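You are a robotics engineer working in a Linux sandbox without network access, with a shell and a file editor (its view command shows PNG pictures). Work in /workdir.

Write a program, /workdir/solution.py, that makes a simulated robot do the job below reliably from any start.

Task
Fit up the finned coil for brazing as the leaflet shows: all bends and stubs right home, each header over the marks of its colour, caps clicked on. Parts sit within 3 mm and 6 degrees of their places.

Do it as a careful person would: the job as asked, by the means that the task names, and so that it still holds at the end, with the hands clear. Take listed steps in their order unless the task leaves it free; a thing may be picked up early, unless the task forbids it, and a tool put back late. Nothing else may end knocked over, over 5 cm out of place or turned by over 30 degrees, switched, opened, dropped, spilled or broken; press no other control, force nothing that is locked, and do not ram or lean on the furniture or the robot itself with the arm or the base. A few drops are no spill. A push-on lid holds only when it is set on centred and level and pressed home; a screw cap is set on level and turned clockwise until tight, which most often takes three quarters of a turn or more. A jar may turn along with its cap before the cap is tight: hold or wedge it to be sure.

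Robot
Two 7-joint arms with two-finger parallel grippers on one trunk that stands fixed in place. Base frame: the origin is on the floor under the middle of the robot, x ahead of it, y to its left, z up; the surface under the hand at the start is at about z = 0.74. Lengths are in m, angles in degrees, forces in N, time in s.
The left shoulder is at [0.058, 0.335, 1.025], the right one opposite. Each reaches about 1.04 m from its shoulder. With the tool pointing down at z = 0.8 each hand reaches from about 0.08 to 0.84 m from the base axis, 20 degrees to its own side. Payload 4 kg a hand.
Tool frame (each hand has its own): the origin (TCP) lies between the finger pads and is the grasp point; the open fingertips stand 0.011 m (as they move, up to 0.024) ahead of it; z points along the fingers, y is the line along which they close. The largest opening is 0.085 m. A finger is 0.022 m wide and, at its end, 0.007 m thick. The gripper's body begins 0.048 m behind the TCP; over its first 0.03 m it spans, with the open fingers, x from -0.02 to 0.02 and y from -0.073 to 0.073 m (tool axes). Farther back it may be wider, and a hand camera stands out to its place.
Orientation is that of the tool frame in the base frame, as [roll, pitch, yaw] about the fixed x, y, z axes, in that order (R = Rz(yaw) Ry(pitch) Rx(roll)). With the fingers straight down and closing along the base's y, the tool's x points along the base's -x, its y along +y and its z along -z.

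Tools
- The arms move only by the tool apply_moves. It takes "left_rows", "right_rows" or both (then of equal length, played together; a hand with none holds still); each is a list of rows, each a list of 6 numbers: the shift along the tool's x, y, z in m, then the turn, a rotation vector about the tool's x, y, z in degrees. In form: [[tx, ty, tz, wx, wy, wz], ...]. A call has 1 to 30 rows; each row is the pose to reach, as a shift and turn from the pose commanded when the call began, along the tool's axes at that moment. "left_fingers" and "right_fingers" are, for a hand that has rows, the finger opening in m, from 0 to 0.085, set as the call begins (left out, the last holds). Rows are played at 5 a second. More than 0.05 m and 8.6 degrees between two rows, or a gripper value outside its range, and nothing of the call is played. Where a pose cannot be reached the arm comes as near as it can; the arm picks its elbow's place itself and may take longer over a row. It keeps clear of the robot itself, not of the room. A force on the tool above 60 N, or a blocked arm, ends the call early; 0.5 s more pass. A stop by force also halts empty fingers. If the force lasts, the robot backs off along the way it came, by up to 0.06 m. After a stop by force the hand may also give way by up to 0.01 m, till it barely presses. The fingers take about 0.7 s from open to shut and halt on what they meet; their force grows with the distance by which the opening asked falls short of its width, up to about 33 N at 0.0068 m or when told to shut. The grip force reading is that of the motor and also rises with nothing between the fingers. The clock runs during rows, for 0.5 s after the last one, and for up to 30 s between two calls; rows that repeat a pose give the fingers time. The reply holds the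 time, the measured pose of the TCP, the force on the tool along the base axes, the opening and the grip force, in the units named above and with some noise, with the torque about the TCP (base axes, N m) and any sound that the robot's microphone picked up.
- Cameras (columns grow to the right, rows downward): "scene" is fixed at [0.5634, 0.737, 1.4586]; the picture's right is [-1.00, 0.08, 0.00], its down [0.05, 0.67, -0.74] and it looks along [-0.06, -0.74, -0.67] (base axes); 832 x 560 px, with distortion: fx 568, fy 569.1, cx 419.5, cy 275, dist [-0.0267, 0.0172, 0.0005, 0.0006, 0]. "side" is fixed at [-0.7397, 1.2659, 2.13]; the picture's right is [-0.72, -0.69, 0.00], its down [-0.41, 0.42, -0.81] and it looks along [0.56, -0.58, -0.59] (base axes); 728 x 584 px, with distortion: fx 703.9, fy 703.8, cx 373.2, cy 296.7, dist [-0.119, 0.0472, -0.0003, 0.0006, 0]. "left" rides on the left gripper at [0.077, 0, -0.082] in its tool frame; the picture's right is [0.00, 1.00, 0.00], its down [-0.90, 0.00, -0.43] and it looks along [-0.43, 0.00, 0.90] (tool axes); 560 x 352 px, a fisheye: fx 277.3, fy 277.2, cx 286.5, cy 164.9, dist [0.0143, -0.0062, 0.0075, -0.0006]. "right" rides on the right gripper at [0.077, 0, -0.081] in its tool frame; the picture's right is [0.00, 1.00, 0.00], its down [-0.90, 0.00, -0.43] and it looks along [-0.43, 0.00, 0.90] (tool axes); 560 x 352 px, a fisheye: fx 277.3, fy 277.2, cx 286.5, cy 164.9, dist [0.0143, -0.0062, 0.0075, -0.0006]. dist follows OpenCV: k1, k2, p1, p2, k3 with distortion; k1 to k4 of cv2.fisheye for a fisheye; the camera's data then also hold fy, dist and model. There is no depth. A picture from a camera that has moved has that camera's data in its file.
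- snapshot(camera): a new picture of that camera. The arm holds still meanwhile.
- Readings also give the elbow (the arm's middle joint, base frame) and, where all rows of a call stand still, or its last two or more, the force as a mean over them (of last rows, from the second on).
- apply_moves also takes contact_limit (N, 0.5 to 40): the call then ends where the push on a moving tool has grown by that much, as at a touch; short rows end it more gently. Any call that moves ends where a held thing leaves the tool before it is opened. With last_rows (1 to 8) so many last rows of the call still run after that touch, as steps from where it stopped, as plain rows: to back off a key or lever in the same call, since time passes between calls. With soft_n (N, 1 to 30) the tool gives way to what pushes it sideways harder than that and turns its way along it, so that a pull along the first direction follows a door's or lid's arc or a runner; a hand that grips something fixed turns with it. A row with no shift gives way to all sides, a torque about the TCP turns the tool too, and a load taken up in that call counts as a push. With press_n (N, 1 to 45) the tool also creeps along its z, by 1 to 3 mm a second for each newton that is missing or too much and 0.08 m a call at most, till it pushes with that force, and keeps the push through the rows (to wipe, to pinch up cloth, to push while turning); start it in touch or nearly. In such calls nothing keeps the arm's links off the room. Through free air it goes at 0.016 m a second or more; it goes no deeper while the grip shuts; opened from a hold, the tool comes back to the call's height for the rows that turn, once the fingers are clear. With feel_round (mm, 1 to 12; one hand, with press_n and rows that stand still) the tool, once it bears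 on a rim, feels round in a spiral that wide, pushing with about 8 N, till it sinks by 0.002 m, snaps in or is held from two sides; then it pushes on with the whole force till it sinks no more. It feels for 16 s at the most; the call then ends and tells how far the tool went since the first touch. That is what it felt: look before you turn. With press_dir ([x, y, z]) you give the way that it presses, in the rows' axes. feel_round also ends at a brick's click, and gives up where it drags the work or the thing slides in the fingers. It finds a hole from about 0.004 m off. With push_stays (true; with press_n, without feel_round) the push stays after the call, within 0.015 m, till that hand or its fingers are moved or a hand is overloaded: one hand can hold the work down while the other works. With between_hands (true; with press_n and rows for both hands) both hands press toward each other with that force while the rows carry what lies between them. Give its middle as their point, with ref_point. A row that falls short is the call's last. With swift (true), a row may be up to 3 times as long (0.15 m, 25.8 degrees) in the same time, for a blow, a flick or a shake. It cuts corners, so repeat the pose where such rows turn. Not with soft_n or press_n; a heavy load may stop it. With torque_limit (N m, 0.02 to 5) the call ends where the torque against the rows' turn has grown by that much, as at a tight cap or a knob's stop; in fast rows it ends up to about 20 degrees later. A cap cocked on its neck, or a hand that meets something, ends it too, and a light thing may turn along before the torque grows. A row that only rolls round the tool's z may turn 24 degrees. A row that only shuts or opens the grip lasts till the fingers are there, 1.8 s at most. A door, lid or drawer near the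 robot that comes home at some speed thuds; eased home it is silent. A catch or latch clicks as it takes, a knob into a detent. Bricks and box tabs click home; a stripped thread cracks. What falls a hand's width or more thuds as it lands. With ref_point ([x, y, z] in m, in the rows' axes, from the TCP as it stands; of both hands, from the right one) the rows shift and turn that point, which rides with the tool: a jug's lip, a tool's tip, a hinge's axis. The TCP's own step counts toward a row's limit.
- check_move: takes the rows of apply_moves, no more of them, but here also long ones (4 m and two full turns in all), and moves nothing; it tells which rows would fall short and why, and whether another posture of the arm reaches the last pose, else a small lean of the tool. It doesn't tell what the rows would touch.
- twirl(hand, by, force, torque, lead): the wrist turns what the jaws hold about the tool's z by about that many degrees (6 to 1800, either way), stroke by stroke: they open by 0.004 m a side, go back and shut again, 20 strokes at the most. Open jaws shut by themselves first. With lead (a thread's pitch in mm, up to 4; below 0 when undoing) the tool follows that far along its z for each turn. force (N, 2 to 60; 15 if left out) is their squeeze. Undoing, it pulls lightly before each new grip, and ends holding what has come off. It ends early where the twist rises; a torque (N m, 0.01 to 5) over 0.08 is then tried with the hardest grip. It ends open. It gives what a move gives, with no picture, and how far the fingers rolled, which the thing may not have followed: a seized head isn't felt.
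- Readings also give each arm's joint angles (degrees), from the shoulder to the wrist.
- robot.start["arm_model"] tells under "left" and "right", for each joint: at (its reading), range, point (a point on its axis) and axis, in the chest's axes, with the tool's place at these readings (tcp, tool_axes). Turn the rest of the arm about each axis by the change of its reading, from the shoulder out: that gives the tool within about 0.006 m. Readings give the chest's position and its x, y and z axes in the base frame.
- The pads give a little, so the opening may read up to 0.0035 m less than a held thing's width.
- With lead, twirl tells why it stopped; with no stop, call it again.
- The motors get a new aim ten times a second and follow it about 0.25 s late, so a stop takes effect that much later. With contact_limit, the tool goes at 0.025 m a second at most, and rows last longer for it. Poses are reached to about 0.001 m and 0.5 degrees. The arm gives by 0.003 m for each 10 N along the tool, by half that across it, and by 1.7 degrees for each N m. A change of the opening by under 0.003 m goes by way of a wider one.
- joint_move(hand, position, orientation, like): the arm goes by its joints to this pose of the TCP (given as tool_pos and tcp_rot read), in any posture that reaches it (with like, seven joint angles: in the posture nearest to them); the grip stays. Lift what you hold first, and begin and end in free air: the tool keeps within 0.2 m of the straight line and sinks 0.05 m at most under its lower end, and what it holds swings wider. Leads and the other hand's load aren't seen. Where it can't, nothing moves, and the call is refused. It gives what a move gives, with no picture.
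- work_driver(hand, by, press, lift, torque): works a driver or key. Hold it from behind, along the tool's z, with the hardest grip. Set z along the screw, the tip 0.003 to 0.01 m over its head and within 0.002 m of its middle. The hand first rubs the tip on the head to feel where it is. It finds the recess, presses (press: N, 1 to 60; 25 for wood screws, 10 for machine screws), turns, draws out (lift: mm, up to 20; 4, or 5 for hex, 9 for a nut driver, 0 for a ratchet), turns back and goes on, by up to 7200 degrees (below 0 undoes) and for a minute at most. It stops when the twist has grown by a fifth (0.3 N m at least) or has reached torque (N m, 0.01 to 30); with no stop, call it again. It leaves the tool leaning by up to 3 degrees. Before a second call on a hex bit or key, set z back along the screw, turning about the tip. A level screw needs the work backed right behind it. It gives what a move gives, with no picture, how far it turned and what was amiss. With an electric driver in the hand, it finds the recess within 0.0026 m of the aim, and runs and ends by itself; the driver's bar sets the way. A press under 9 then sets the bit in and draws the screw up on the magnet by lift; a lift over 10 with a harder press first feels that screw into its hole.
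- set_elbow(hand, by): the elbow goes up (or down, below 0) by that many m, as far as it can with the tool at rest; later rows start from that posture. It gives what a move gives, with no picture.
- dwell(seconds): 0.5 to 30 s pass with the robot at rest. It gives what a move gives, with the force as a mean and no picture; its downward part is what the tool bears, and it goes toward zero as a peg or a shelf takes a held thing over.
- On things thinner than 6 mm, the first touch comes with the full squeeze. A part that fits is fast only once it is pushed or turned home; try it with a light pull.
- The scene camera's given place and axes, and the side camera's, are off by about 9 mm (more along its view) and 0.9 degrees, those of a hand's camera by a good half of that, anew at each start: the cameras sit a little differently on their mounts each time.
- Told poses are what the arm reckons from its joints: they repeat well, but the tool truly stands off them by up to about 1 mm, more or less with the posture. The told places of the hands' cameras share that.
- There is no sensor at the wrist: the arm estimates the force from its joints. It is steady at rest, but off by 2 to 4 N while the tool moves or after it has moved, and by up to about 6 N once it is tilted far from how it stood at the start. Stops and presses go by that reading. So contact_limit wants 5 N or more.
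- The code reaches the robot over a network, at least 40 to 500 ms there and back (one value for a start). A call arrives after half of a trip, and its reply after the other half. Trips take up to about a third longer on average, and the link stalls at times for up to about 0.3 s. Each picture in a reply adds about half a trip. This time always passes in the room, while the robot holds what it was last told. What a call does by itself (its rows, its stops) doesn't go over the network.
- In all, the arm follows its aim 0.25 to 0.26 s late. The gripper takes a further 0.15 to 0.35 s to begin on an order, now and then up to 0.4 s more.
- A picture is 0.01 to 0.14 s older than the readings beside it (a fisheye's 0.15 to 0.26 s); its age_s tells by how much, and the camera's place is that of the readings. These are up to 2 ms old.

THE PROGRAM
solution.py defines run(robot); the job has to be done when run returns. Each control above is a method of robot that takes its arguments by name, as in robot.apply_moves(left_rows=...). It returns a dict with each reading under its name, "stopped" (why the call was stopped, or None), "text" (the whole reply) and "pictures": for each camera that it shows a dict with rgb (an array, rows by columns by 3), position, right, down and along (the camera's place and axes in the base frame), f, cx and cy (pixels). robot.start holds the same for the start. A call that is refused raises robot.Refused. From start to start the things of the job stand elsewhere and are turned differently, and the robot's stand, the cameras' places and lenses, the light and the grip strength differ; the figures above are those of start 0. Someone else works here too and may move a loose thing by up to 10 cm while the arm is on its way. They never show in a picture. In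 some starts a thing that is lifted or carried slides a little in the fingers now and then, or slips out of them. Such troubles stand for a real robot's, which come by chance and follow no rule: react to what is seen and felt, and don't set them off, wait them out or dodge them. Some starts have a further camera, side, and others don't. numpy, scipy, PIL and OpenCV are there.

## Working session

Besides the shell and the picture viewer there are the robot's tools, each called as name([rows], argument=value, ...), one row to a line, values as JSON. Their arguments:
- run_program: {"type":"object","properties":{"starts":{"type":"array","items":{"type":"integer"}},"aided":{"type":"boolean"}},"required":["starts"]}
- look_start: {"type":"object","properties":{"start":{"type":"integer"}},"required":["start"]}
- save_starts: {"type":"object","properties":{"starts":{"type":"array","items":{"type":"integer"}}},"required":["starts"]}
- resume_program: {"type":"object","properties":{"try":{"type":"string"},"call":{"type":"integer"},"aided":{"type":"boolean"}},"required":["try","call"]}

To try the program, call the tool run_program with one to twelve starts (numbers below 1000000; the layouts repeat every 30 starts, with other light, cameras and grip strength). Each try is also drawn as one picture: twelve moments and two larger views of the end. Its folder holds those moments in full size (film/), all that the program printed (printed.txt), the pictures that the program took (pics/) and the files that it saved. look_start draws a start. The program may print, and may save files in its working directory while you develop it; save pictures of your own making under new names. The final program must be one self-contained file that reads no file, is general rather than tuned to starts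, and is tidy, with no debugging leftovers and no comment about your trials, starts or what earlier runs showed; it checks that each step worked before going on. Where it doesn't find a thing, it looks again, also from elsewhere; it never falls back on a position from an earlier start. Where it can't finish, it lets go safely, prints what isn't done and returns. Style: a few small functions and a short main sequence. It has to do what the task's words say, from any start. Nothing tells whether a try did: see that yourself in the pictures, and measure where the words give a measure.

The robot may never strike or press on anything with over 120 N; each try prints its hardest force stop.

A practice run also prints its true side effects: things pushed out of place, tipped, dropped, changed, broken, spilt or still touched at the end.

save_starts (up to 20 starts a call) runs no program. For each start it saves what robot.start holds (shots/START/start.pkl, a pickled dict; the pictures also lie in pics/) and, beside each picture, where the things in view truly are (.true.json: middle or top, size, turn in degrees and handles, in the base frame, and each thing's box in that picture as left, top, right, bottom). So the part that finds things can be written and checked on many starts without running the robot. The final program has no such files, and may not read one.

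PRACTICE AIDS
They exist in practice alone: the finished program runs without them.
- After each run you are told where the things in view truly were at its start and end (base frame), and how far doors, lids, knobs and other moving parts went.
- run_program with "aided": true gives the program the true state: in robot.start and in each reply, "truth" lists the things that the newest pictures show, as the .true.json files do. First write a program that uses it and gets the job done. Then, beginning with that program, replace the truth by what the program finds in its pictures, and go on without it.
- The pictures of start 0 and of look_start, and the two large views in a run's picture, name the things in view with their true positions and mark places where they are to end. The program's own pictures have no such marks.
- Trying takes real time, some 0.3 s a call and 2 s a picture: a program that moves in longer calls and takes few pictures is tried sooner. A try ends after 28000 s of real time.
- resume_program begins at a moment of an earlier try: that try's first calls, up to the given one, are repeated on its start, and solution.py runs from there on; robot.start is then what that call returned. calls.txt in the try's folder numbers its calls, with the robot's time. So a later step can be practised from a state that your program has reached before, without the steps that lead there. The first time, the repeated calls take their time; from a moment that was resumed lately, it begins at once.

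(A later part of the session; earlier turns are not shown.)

View /workdir/runs/031_start138/film.png

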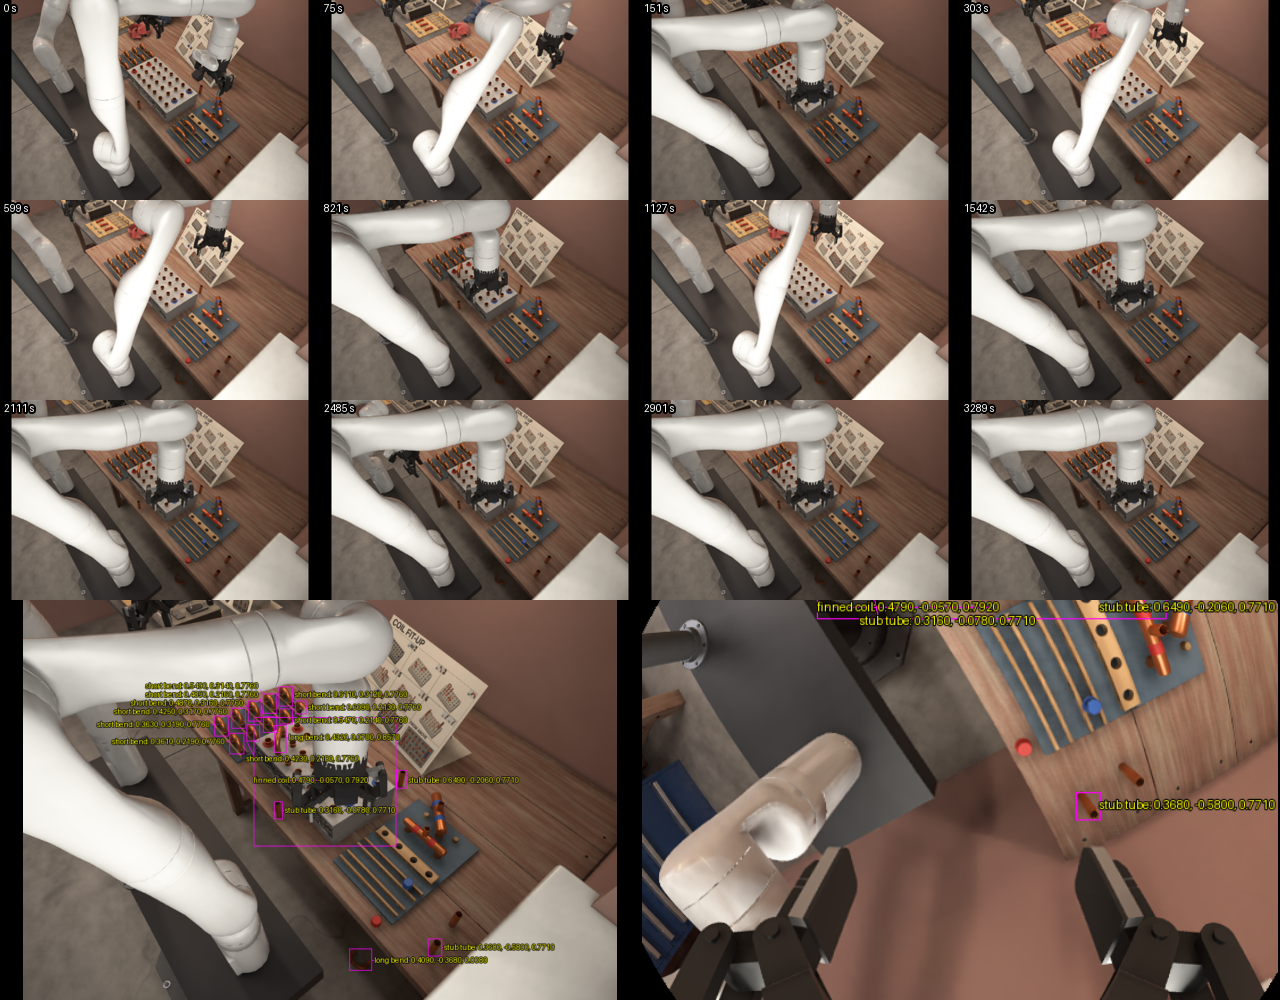

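```bash
cd /workdir; sed -n 1,520p solution.py
```

```text
"""Fits up a finned coil for brazing: return bends, stubs, headers and caps, as its leaflet shows.

Poses are 4 x 4 matrices in the base frame, lengths in m, angles in degrees.
"""
import collections
import contextlib
import copy
import functools
import itertools

import cv2
import numpy as np
from scipy import ndimage
from scipy.sparse.csgraph import dijkstra
from scipy.spatial import cKDTree
from scipy.spatial.transform import Rotation

BENCH, TRAY, RACK = 0.74, 0.749, 0.762
UP = np.array([0.0, 0.0, 1.0])
COPPER, RED, BLUE, PALE, SLATE = COLOURS = range(5)


class Trouble(Exception):
    """Something isn't as expected; place is where to look."""

    def __init__(self, message, place=None):
        super().__init__(message)
        self.place = place


# ---------------------------------------------------------------- geometry

def unit(v):
    return v / (np.linalg.norm(v, axis=-1, keepdims=True) + 1e-12)


def bearing(v):
    return np.degrees(np.arctan2(v[1], v[0]))


def frame(position=(0, 0, 0), axes=np.eye(3)):
    pose = np.eye(4)
    pose[:3, :3], pose[:3, 3] = axes, position
    return pose


def turn(axes, angles):
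    return frame(axes=Rotation.from_euler(axes, angles, degrees=True).as_matrix())


def twist(x):
    """The pose of a shift and a rotation vector (radians)."""
    return frame(x[:3], cv2.Rodrigues(x[3:6])[0])


def untwist(pose):
    return np.r_[pose[:3, 3], Rotation.from_matrix(pose[:3, :3]).as_rotvec()]


def nudged(pose, x):
    """The pose shifted, and turned about its own origin, along the base axes."""
    return frame(pose[:3, 3] + x[:3], twist(x)[:3, :3] @ pose[:3, :3])


def raised(pose, height):
    return frame(height * UP) @ pose


def carry(pose, points):
    return points @ np.swapaxes(pose[..., :3, :3], -1, -2) + pose[..., None, :3, 3]


def lattice(*axes):
    return np.stack(np.meshgrid(*axes, indexing='ij'), -1).reshape(-1, len(axes))


def fill(low, high, step):
    return lattice(*[np.linspace(a, b, int(np.ceil((b - a) / step)) + 1) for a, b in zip(low, high)])


def shell(low, high, step):
    """Points on the faces of a box, or round a flat one."""
    points = fill(low, high, step)
    return points[(((points == low) | (points == high)) & np.less(low, high)).any(1)]


def ring(axis, count):
    first = unit(np.cross(axis, [0.3, 0.9, 0.1]))
    angle = np.linspace(0, 2 * np.pi, count, endpoint=False)[:, None]
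    return np.cos(angle) * first + np.sin(angle) * np.cross(axis, first)


def first_met(eye, points, tubes):
    """The first tube (two ends and a radius) that the ray through each point meets; -1 where it meets none."""
    ray, along = unit(points - eye), unit(tubes[:, 3:6] - tubes[:, :3])
    length, offset = np.linalg.norm(tubes[:, 3:6] - tubes[:, :3], axis=1), eye - tubes[:, :3]
    start, slope = (offset * along).sum(1), ray @ along.T + 1e-9
    a, b = 1 - slope ** 2 + 1e-9, ray @ offset.T - slope * start
    square = b * b - a * ((offset ** 2).sum(1) - start ** 2 - tubes[:, 6] ** 2)
    root = np.sqrt(np.maximum(square, 0))
    ends = (-start - 0.0003) / slope, (length + 0.0003 - start) / slope
    near, far = np.maximum((-b - root) / a, np.minimum(*ends)), np.minimum((-b + root) / a, np.maximum(*ends))
    near[(square < 0) | (near > far) | (far < 0)] = np.inf
    return np.where(np.isfinite(near.min(1)), near.argmin(1), -1)


def behind_box(eye, points, pose, low, high):
    """Whether a box hides each point from the eye."""
    start, ray = (eye - pose[:3, 3]) @ pose[:3, :3], pose[:3, :3].T @ (points - eye).T + 1e-9
    a, b = (low - start)[:, None] / ray, (high - start)[:, None] / ray
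    return np.maximum(np.minimum(a, b).max(0), 0) < np.minimum(np.maximum(a, b).min(0), 1)


def sunk_in_box(points, pose, low, high):
    """Whether any of the points lies well inside a box."""
    points = carry(np.linalg.inv(pose), points)
    return ((low + 0.005 < points) & (points < high - 0.005)).all(1).any()


# ---------------------------------------------------------------- the hand and the things of the job

DOWN = turn('y', 180)
GAP = 0.016
SOCKET_DEPTH, STUB_LENGTH, CAP_HEIGHT = 0.014, 0.062, 0.0167


def fingertip(opening):
    """How far the fingertips stand ahead of the TCP."""
    return np.interp(opening, (0, 0.025, 0.04, 0.065, 0.085), (0.024, 0.0235, 0.022, 0.018, 0.011))


def gripper_boxes(opening):
    """Boxes (low corner, high corner) in the tool frame that enclose the hand."""
    inner, tip = opening / 2, fingertip(opening)
    finger = [((-0.011, inner, tip - 0.02), (0.011, inner + 0.009, tip)),
              ((-0.011, inner, tip - 0.043), (0.011, inner + 0.014, tip - 0.02)),
              ((-0.017, inner, tip - 0.07), (0.017, inner + 0.034, tip - 0.04))]
    mirrored = [((a[0], -b[1], a[2]), (b[0], -a[1], b[2])) for a, b in finger]
    body = [((-0.02, -0.066 - inner / 4, -0.1), (0.02, 0.066 + inner / 4, -0.05)),
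            ((-0.056, -0.04, -0.135), (0.04, 0.04, -0.085)),
            ((0.04, -0.018, -0.135), (0.101, 0.018, -0.083)),
            ((-0.047, -0.047, -0.19), (0.087, 0.047, -0.135)),
            ((-0.05, -0.05, -0.36), (0.05, 0.05, -0.19))]
    return np.array(finger + mirrored + body)


@functools.lru_cache(None)
def gripper_points(opening, fingers_only=False):
    boxes = gripper_boxes(opening)[:6 if fingers_only else None]
    return np.vstack([shell(low, high, 0.012 if high[2] > -0.04 else 0.022) for low, high in boxes])


def weighed(points, colour, weight):
    return np.c_[points, np.full(len(points), colour), np.full(len(points), weight / len(points))]


class Shape:
    """Pipes (path, radius, colour), sampled as the cameras and the fingers meet them."""

    def __init__(self, *pipes):
        tubes, curves, skin = [], [], []
        for path, radius, colour in pipes:
            path = np.array(path, float)
            for a, b in zip(path, path[1:]):
                count = max(1, round(np.linalg.norm(b - a) / 0.003))
                middles = [a + (b - a) * (i + 0.5) / count for i in range(count)]
                tubes.append([*a, *b, radius, colour])
                curves += [[*p, *unit(b - a), radius, colour] for p in middles]
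                skin += [p + r * ring(unit(b - a), 12) for p in [a, *middles, b] for r in (radius, radius / 2)]
            for end, inner in ((path[0], path[1]), (path[-1], path[-2])):
                axis = unit(end - inner)
                curves += [[*(end + radius * e), *np.cross(axis, e), 0, colour] for e in ring(axis, 18)]
        self.pipes, self.tubes, self.skin = pipes, np.array(tubes), np.vstack(skin)
        self.curves = np.array([curve for curve in curves if curve[7] != PALE])
        self.cores = self.curves[self.curves[:, 6] > 0]

    def tubes_at(self, pose):
        return np.c_[carry(pose, self.tubes[:, :3]), carry(pose, self.tubes[:, 3:6]), self.tubes[:, 6:]]

    def distance(self, points):
        """How far each point, given in the shape's own frame, lies outside it."""
        start, span = self.tubes[:, :3], self.tubes[:, 3:6] - self.tubes[:, :3]
        length = np.linalg.norm(span, axis=1)
        offset = points[..., None, :] - start
        along = (offset * unit(span)).sum(-1)
        across = np.sqrt(np.maximum((offset ** 2).sum(-1) - along ** 2, 0)) - self.tubes[:, 6]
        beyond = abs(along - length / 2) - length / 2
        return (np.hypot(np.maximum(across, 0), np.maximum(beyond, 0)) + np.minimum(np.maximum(across, beyond), 0)).min(-1)

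    def gap(self, pose, other):
        """How far, at the most, it stands out of itself from one pose to the other."""
        return self.distance(carry(np.linalg.inv(pose) @ other, self.skin)).max()

    def template(self):
        """Points (x, y, z, colour, weight) that should show its colours and, weighed down, that should not."""
        cores = self.cores[::2]
        around = fill(self.skin.min(0) - 0.009, self.skin.max(0) + 0.009, 0.0035)
        around = around[abs(self.distance(around) - 0.008) < 0.001]
        around = around[np.linspace(0, len(around) - 1, 48).astype(int)]
        colours = np.unique(cores[:, 7])
        inside = [np.vstack([c[:3] + 0.5 * c[6] * ring(c[3:6], 3) for c in cores if c[7] == colour]) for colour in colours]
        return np.vstack([weighed(around, colours[0], -0.8)] + [weighed(*pair, 1 / len(colours)) for pair in zip(inside, colours)])


class Kind(Shape):
    """A kind of part. Its origin is under its middle, as it is fitted; rise is that origin's height over the socket rims.

    grasps are (tool pose in the part's frame, width, cost), twins the turns that leave it looking the same,
    leans the angles about its x at which it may rest, and least the share of its outline that any one view should show.
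    """

    def __init__(self, name, pipes, rise, grasps, twins, leans, least=0.45):
        super().__init__(*pipes)
        self.name, self.rise, self.twins, self.leans, self.least = name, rise, np.array(twins), leans, least
        self.colour, self.grasps, cores = pipes[0][2], self.usable(grasps), self.cores[:, :3]
        self.heart = cores[np.linalg.norm(cores - cores.mean(0), axis=1).argmin()]
        self.size = np.linalg.norm(self.skin - self.heart, axis=1).max()

    def usable(self, grasps, way=np.zeros((1, 3))):
        """The grasps in which the open fingers stay clear of the part, also when shifted along the way."""
        fingers = [carry(grasp, gripper_points(round(width + GAP, 3), True)) for grasp, width, _ in grasps]
        return [grasp for grasp, points in zip(grasps, fingers) if self.distance(points[:, None] + way).min() > 0.0015]

    def tumbles(self):
        """Ways to lie, with every side up in turn."""
        ways = []
        for angles in itertools.product(range(0, 360, 15), (*self.leans, *range(0, 181, 15))):
            way = turn('zx', angles)
            if all(((way @ self.twins)[:, 2] @ other[2]).max() < 0.93 for other in ways):
                ways.append(way)
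        return ways

    def steadied(self, pose):
        """The pose, tilted about the heart into the nearest of its leans."""
        ups = np.vstack([(turn('x', lean) @ self.twins)[:, 2, :3] for lean in self.leans])
        tilt = np.cross(pose[2, :3], ups[(ups @ pose[2, :3]).argmax()])
        return pose @ twist(np.r_[self.heart, -unit(tilt) * np.arcsin(min(np.linalg.norm(tilt), 1))]) @ frame(-self.heart)

    def lowered(self, pose, floor):
        """The pose as it is turned, set on a floor with its heart over the origin."""
        pose = frame(axes=pose[:3, :3]) @ frame(-self.heart)
        return raised(pose, floor - carry(pose, self.skin)[:, 2].min())

    def laid(self, pose, spots):
        """Poses on these spots of the bench, with the same side up as in the pose."""
        return [frame((*spot, 0)) @ self.lowered(turn('z', yaw) @ pose, BENCH) for spot in spots for yaw in range(0, 360, 45)]

    def rests(self, spots):
        """Poses in which it could rest on these spots of the bench."""
        return [pose for lean in self.leans for pose in self.laid(turn('x', lean), spots)]


def pinches(point, closing, width, depths, leans=range(-45, 46, 15), cost=0.0):
    """Grasps round a point of a part that close along its x, y or z and lean about that line.

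    The fingertips go each of the depths past the point.
    """
    axes = {'x': turn('z', 90), 'y': np.eye(4), 'z': turn('x', 90)}[closing]
    return [(frame(point) @ axes @ turn('y', lean) @ DOWN @ frame((depth - fingertip(width)) * UP),
             width, cost + min(lean ** 2 / 900, 3) + 1.5 * i) for lean in leans for i, depth in enumerate(depths)]


HALF_TURNS = [turn('z', 0), turn('z', 180)]
SPINS = [turn('z', angle) for angle in range(0, 360, 15)]


def bend(name, half):
    arc = [(half - 0.025 + 0.025 * np.cos(a), 0, 0.021 + 0.025 * np.sin(a)) for a in np.linspace(0, np.pi / 2, 6)]
    side = [(half, 0, 0.0165)] + arc
    pipes = [(side + [(-x, y, z) for x, y, z in side[::-1] if x > 1e-6], 0.008, COPPER)]
    grasps = pinches((0, 0, 0.046), 'y', 0.016, (0.017, 0.011))
    for x in (-half, half):
        pipes += [([(x, 0, 0), (x, 0, 0.014)], 0.008, COPPER), ([(x, 0, 0.014), (x, 0, 0.0165)], 0.0095, PALE)]
        grasps += pinches((x, 0, 0.013), 'x', 0.016, (-0.002,), (-48, 48), 3) + pinches((x, 0, 0.012), 'x', 0.016, (0.006,), (-90, 90))
    return Kind(name, pipes, -SOCKET_DEPTH, grasps, HALF_TURNS, (0, 90))


def stub():
    grasps = pinches((0, 0, 0.052), 'y', 0.016, (0.018, 0.011))
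    for height in (0.05, 0.04, 0.03):
        grasps += pinches((0, 0, height), 'y', 0.016, (-0.002,), (-45, 45), 3) + pinches((0, 0, height), 'y', 0.016, (0.006,), (-90, 90))
    twins = SPINS + [spin @ frame(STUB_LENGTH * UP) @ turn('y', 180) for spin in SPINS]
    return Kind('stub', [([(0, 0, 0), STUB_LENGTH * UP], 0.008, COPPER)], -SOCKET_DEPTH, grasps, twins, (0, 90), 0.25)


def header_and_cap(word, colour, radius):
    axis, top, rise = radius + 0.017, 2 * radius + 0.041, STUB_LENGTH - 2 * SOCKET_DEPTH
    stops = (-0.0645, -0.0335, -0.0175, 0.0175, 0.0335, 0.0645)
    pipes = [([(a, 0, axis), (b, 0, axis)], radius, colour if i % 2 else COPPER) for i, (a, b) in enumerate(zip(stops, stops[1:]))]
    pipes += [([(x, 0, 0), (x, 0, 0.02)], 0.0095, COPPER) for x in (-0.05, 0.05)]
    pipes += [([(0, 0, top - 0.027), (0, 0, top)], 0.008, COPPER)]
    grasps = (pinches((0, 0, axis), 'y', 2 * radius, (0.009,))
              + pinches((0, 0, top - 0.009), 'x', 0.016, (0.003, -0.002), (-90, -45, -30, 30, 45, 90), 3))
    for x in (-0.024, 0.024):
        grasps += pinches((x, 0, axis), 'z', 2 * radius, (0.008,), (-30, 0, 30, 150, 180, -150), 2)
    header = Kind(f'{word} header', pipes, rise, grasps, HALF_TURNS, (0, 85, 99))
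    pipes = [([(0, 0, 0), (0, 0, 0.003)], 0.0114, colour), ([(0, 0, 0.003), (0, 0, CAP_HEIGHT)], 0.0103, colour)]
    pinch = functools.partial(pinches, (0, 0, 0.008), 'y', 0.022)
    grasps = pinch((0.007, 0.004, 0.001, -0.002)) + pinch((0.001, -0.002), (-135, 135), 3) + pinch((0.006, 0.002), (-90, 90))
    return header, Kind(f'{word} cap', pipes, rise + top - SOCKET_DEPTH, grasps, SPINS, (0, 90, 180))


LONG, SHORT, STUB = bend('long bend', 0.025 * np.sqrt(2)), bend('short bend', 0.025), stub()
RED_HEADER, RED_CAP = header_and_cap('red', RED, 0.011)
BLUE_HEADER, BLUE_CAP = header_and_cap('blue', BLUE, 0.014)
KINDS = (RED_HEADER, BLUE_HEADER, LONG, SHORT, STUB, RED_CAP, BLUE_CAP)

# The coil's frame lies in the middle of its socket rims; columns count along x from the red end, rows along y.
PLATE, RIMS = BENCH + 0.0905, BENCH + 0.104
COIL_BOX = np.array([-0.186, -0.103, BENCH - RIMS]), np.array([0.186, 0.103, PLATE - RIMS])
RED_MARKS, BLUE_MARKS = ((0, 0), (0, 2)), ((6, 1), (6, 3))


def socket(column, row):
    return np.array([(column - 3) * 0.05, (row - 1.5) * 0.05, 0.0])


SOCKET_PLACES = np.array([socket(*place) for place in lattice(range(7), range(4))])
SOCKETS = Shape(*[([p + (PLATE - RIMS) * UP, p], 0.0095, COPPER) for p in SOCKET_PLACES])
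COIL_TOP = np.r_[fill((*COIL_BOX[0][:2], PLATE - RIMS), COIL_BOX[1], 0.0014), SOCKETS.skin]
TRAY_HALF = np.array([0.152, 0.102, 0])
# The racks on each tray (middle and half size): rails, the block for the stubs, and pegs.
TRAY_RACKS = ([(x + side, 0, 0.0025, 0.097) for x in (-0.123, -0.066) for side in (-0.0113, 0.0113)] + [(-0.006, 0, 0.015, 0.095)]
              + [(x, y, 0.006, 0.006) for x in (0.056, 0.124) for y in (-0.05, 0.05)],
              [(x + side, 0, 0.0025, 0.097) for x in (-0.123, -0.062, 0, 0.062, 0.123) for side in (-0.0113, 0.0113)])
LEAFLET_BOX = np.array([0, -0.212, 0]), np.array([0.002, 0.212, 0.305])
LEAFLET_LEAN = turn('y', 30)
LEAFLET_ROOM = np.r_[fill((-0.01, -0.225, -0.01), (-0.01, 0.225, 0.315), 0.002), fill((-0.01, -0.225, 0.315), (0.15, 0.225, 0.315), 0.002)]


class Part:
    """A part at some pose. seat is the seat that it fills; sure tells that the pose needs no closer look."""

    def __init__(self, kind, pose, seat=None, sure=False):
        self.kind, self.pose, self.seat, self.sure = kind, pose, seat, sure

    @property
    def heart(self):
        return carry(self.pose, self.kind.heart)[0]

    def covers(self, other):
        """Whether it is in the way of lifting the other."""
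        way = carry(other.pose, other.kind.cores[:, :3]) + np.arange(0.02, 0.07, 0.005)[:, None, None] * UP
        return other is not self and self.kind.distance(carry(np.linalg.inv(self.pose), way)).min() < 0.002


def seat(kind, first, second):
    """A part as it is to end, in the coil's frame, over two sockets."""
    a, b = socket(*first), socket(*second)
    return Part(kind, frame((a + b) / 2 + kind.rise * UP) @ turn('z', bearing(b - a)))


# The leaflet's steps, in its order.
SEATS = [seat(LONG, (0, 1), (1, 0)), seat(LONG, (3, 1), (4, 2)),
         seat(SHORT, (0, 3), (1, 3)), seat(SHORT, (1, 1), (1, 2)), seat(SHORT, (2, 2), (2, 3)),
         seat(SHORT, (2, 0), (2, 1)), seat(SHORT, (3, 0), (4, 0)),
         seat(SHORT, (3, 2), (3, 3)), seat(SHORT, (4, 3), (5, 3)), seat(SHORT, (5, 2), (6, 2)),
         seat(SHORT, (4, 1), (5, 1)), seat(SHORT, (5, 0), (6, 0)),
         *[seat(STUB, mark, mark) for mark in RED_MARKS + BLUE_MARKS],
         seat(RED_HEADER, *RED_MARKS), seat(BLUE_HEADER, *BLUE_MARKS), seat(RED_CAP, *RED_MARKS), seat(BLUE_CAP, *BLUE_MARKS)]


@functools.lru_cache(2)
def assembly(*seats):
    """The sockets with these seats filled, as one shape."""
    return Shape(*SOCKETS.pipes, *[(carry(seat.pose, np.array(path)), *rest) for seat in seats for path, *rest in seat.kind.pipes])


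# ---------------------------------------------------------------- seeing

def ramp(value, low, high):
    return np.clip((value - low) / (high - low), 0, 1)


class View:
    """A picture of a hand camera, with what each pixel's colour says. mount and gain are that camera's corrections."""

    def __init__(self, picture, hand, opening, mount, gain):
        self.lens, self.hand, self.opening, self.mount, self.gain = picture, hand, opening, mount, gain
        self.told = frame(picture['position'], np.c_[picture['right'], picture['down'], picture['along']])
        self.boxes, self.tubes = [], np.zeros((0, 8))
        self.develop()

    def develop(self):
        rgb = cv2.GaussianBlur(self.lens['rgb'] * np.float32(self.gain), (0, 0), 0.7)
        red, green, blue = cv2.split(np.log(rgb + 4))
        warm, yellow = red - green, green - blue
        paints = np.dstack([ramp(warm, 0.32, 0.42) * ramp(yellow - 0.5 * warm, -0.06, 0.02),
                            ramp(warm, 0.45, 0.65) * ramp(yellow - 0.35 * warm, 0.05, -0.05),
                            ramp(-warm - yellow, 0.4, 0.65)])
        pale, slate = ramp(abs(warm), 0.2, 0.12) * ramp(green, 4.0, 4.6), ramp(-warm - yellow, 0.03, 0.13)
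        self.colours = np.uint8(255 * np.dstack([cv2.morphologyEx(paints, cv2.MORPH_CLOSE, np.ones((5, 5))), pale, slate]))
        self.rgb = cv2.convertScaleAbs(rgb)
        row, column = np.ogrid[4:warm.shape[0] - 4, 4:warm.shape[1] - 4]
        self.clear = np.pad(np.uint8(np.hypot(column - self.lens['cx'], row - self.lens['cy']) < self.lens['f']), 4)
        for low, high in gripper_boxes(self.opening)[:7]:
            corners = self.pixels(carry(self.hand, fill(np.maximum(low, (-1, -1, -0.06)) - 0.001, high + 0.001, 0.02)))
            cv2.fillConvexPoly(self.clear, cv2.convexHull(corners.astype(np.int32)), 0)

    @property
    def camera(self):
        return self.told @ twist(self.mount)

    def pixels(self, points):
        camera, lens = self.camera, self.lens
        x, y, z = np.float32(camera[:3, :3].T @ (points.reshape(-1, 3) - camera[:3, 3]).T)
        radius = np.sqrt(x * x + y * y) + 1e-9
        angle = np.arctan2(radius, z)
        scale = angle * np.polyval(np.float32([*lens['dist'][::-1], 1]), np.minimum(angle, 1.3) ** 2) / radius
        return np.float32(np.c_[lens['f'] * x * scale + lens['cx'], lens['fy'] * y * scale + lens['cy']]).reshape(*points.shape[:-1], 2)

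    def past(self, boxes=(), parts=()):
        """The same view, blind behind boxes (pose, low, high) and where parts show."""
        view = copy.copy(self)
        view.boxes, view.clear = [*self.boxes, *boxes], self.clear.copy()
        for part in parts:
            ends = carry(part.pose, part.kind.tubes[:, :6].reshape(-1, 3)).reshape(-1, 2, 3)
            widths = 2 * part.kind.tubes[:, 6] * self.lens['f'] / np.linalg.norm(ends - self.camera[:3, 3], axis=2).min(1)
            for (a, b), width in zip(self.pixels(ends).round().astype(int).tolist(), widths):
                cv2.line(view.clear, a, b, 0, int(min(width, 200)) + 3)
        return view

    def among(self, shape, pose):
        """The same view, knowing of a shape that may stand before or behind what is sought."""
        view = copy.copy(self)
        view.tubes = shape.tubes_at(pose)
        return view

    def sees(self, points):
        """Which points are in plain sight, and the pixels of those."""
        column, row = np.int32(self.pixels(points).T + 0.5)
        seen = self.clear[row.clip(0, self.clear.shape[0] - 1), column.clip(0, self.clear.shape[1] - 1)] > 0
        for box in self.boxes:
            seen[seen] = ~behind_box(self.camera[:3, 3], points[seen], *box)
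        return seen, (row[seen], column[seen])


def evidence(views, points):
    """For each point and colour, how well the views that see it agree on that colour, from 0 to 1."""
    total, count = np.zeros((len(points), len(COLOURS)), np.float32), np.zeros((len(points), 1), np.float32)
    for view in views:
        x, y = view.camera[:2, 3]
        near = np.flatnonzero((points[:, 0] - x) ** 2 + (points[:, 1] - y) ** 2 < 0.5 ** 2)
        seen, pixels = view.sees(points[near])
        total[near[seen]] += view.colours[pixels]
        count[near[seen]] += 1
    return (total / 255 / (count + 0.5)) ** 2


class Field:
    """The evidence of some views on a grid, in hundredths."""

    def __init__(self, views, low, high, step):
        self.axes = [np.arange(a, b + step / 2, step) for a, b in zip(low, high)]
        self.low, self.step = np.array(low), step
        self.values = np.zeros((*map(len, self.axes), len(COLOURS)), np.uint8)
        self.renew(views, low[:2], np.inf)

    def renew(self, views, spot, reach):
        """Takes the evidence round a spot anew."""
        x, y = (np.flatnonzero(abs(axis - middle) < reach) for axis, middle in zip(self.axes, spot))
        for strip in np.array_split(y, len(x) * len(y) * len(self.axes[2]) // 30000 + 1):
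            points = lattice(self.axes[0][x], self.axes[1][strip], self.axes[2])
            self.values[np.ix_(x, strip)] = 100 * evidence(views, points).reshape(len(x), len(strip), len(self.axes[2]), len(COLOURS))

    def spots(self, colour, count):
        """Up to so many places of the grid, where the colour is clearest."""
        values = self.values[..., colour]
        return np.argwhere(values >= max(30, np.sort(values, None)[-count:][0])) * self.step + self.low

    def match(self, template, poses, spots):
        """The template's scores, for each of the poses shifted to each of the spots."""
        cells = np.int64(np.round(carry(poses, template[:, :3]) / self.step))
        margin = abs(cells).max((0, 1))
        values = np.pad(self.values, np.r_[margin, 0][:, None])
        bases = (np.int64((spots - self.low) / self.step + 0.5) + margin) @ values.strides[:3]
        offsets = cells @ values.strides[:3] + np.int64(template[:, 3])
        return np.array([np.float32(template[:, 4] / 100) @ values.take(row[:, None] + bases) for row in offsets])

    def locate(self, name, template, yaws, spots, least, lean=np.eye(4)):
        """The pose in which the template matches best."""
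        poses = np.array([turn('z', yaw) @ lean for yaw in yaws])
        scores = self.match(template, poses, spots)
        if scores.max() < least:
            raise Trouble(f'the {name} is not in sight')
        pose, spot = np.unravel_index(scores.argmax(), scores.shape)
        return frame(spots[spot]) @ poses[pose]

    def patches(self, colour, least):
        """The places of a flat grid round which much of the colour shows, compared with the best place."""
        share = ndimage.uniform_filter(self.values[..., colour], (round(0.15 / self.step),) * 2 + (1,), float)
        return np.argwhere(share >= least * share.max()) * self.step + self.low


# For copper, red and blue: the mix of log colours that shows the tint, and how high it goes in plain light.
HUES, FULL_TINTS = np.float32([[1, -0.5, -0.5], [1, -1, 0], [-0.7, 0, 0.7]]), np.float32([1.2, 0.8, 0.55])


def outline(view, shape, pose, reach):
    """Points of the shape's outline in a view: their places, normals per pixel, and where and how clearly an edge lies."""
    eye, curves = view.camera[:3, 3], shape.curves
    curves = np.c_[carry(pose, curves[:, :3]), curves[:, 3:6] @ pose[:3, :3].T, curves[:, 6:]]
    end_on = curves[(abs((curves[:, 3:6] * unit(curves[:, :3] - eye)).sum(1)) > 0.99) & (curves[:, 6] > 0)]
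    curves = np.vstack([curves] + [[*c[:3], *across, *c[6:]] for c in end_on for across in ring(c[3:6], 12)[:6]])
    normal = np.cross(curves[:, 3:6], unit(curves[:, :3] - eye))
    keep = np.tile(np.linalg.norm(normal, axis=1) > 0.25, 2)
    normal, curves = np.r_[unit(normal), -unit(normal)], np.r_[curves, curves]
    points, colour = curves[:, :3] + normal * curves[:, 6:7], curves[:, 7].astype(int)
    tubes = np.r_[shape.tubes_at(pose), view.tubes]
    keep &= view.sees(np.r_[points + 0.002 * normal, points - 0.002 * normal])[0].reshape(2, -1).all(0)
    for gap in (0.0005, 0.0015, -0.001):
        met = first_met(eye, (points + gap * normal)[keep], tubes)
        seen = np.r_[tubes[:, 7], -1][met]
        keep[keep] = (seen == colour[keep]) & (met < len(shape.tubes)) if gap < 0 else (seen != colour[keep]) & (seen != RED)
    points, normal, colour = points[keep], normal[keep], colour[keep]
    if not len(points):
        return points, normal, np.zeros(0), np.zeros(0)
    pixel = np.linalg.norm(points - eye, axis=1)[:, None] / view.lens['f']
```

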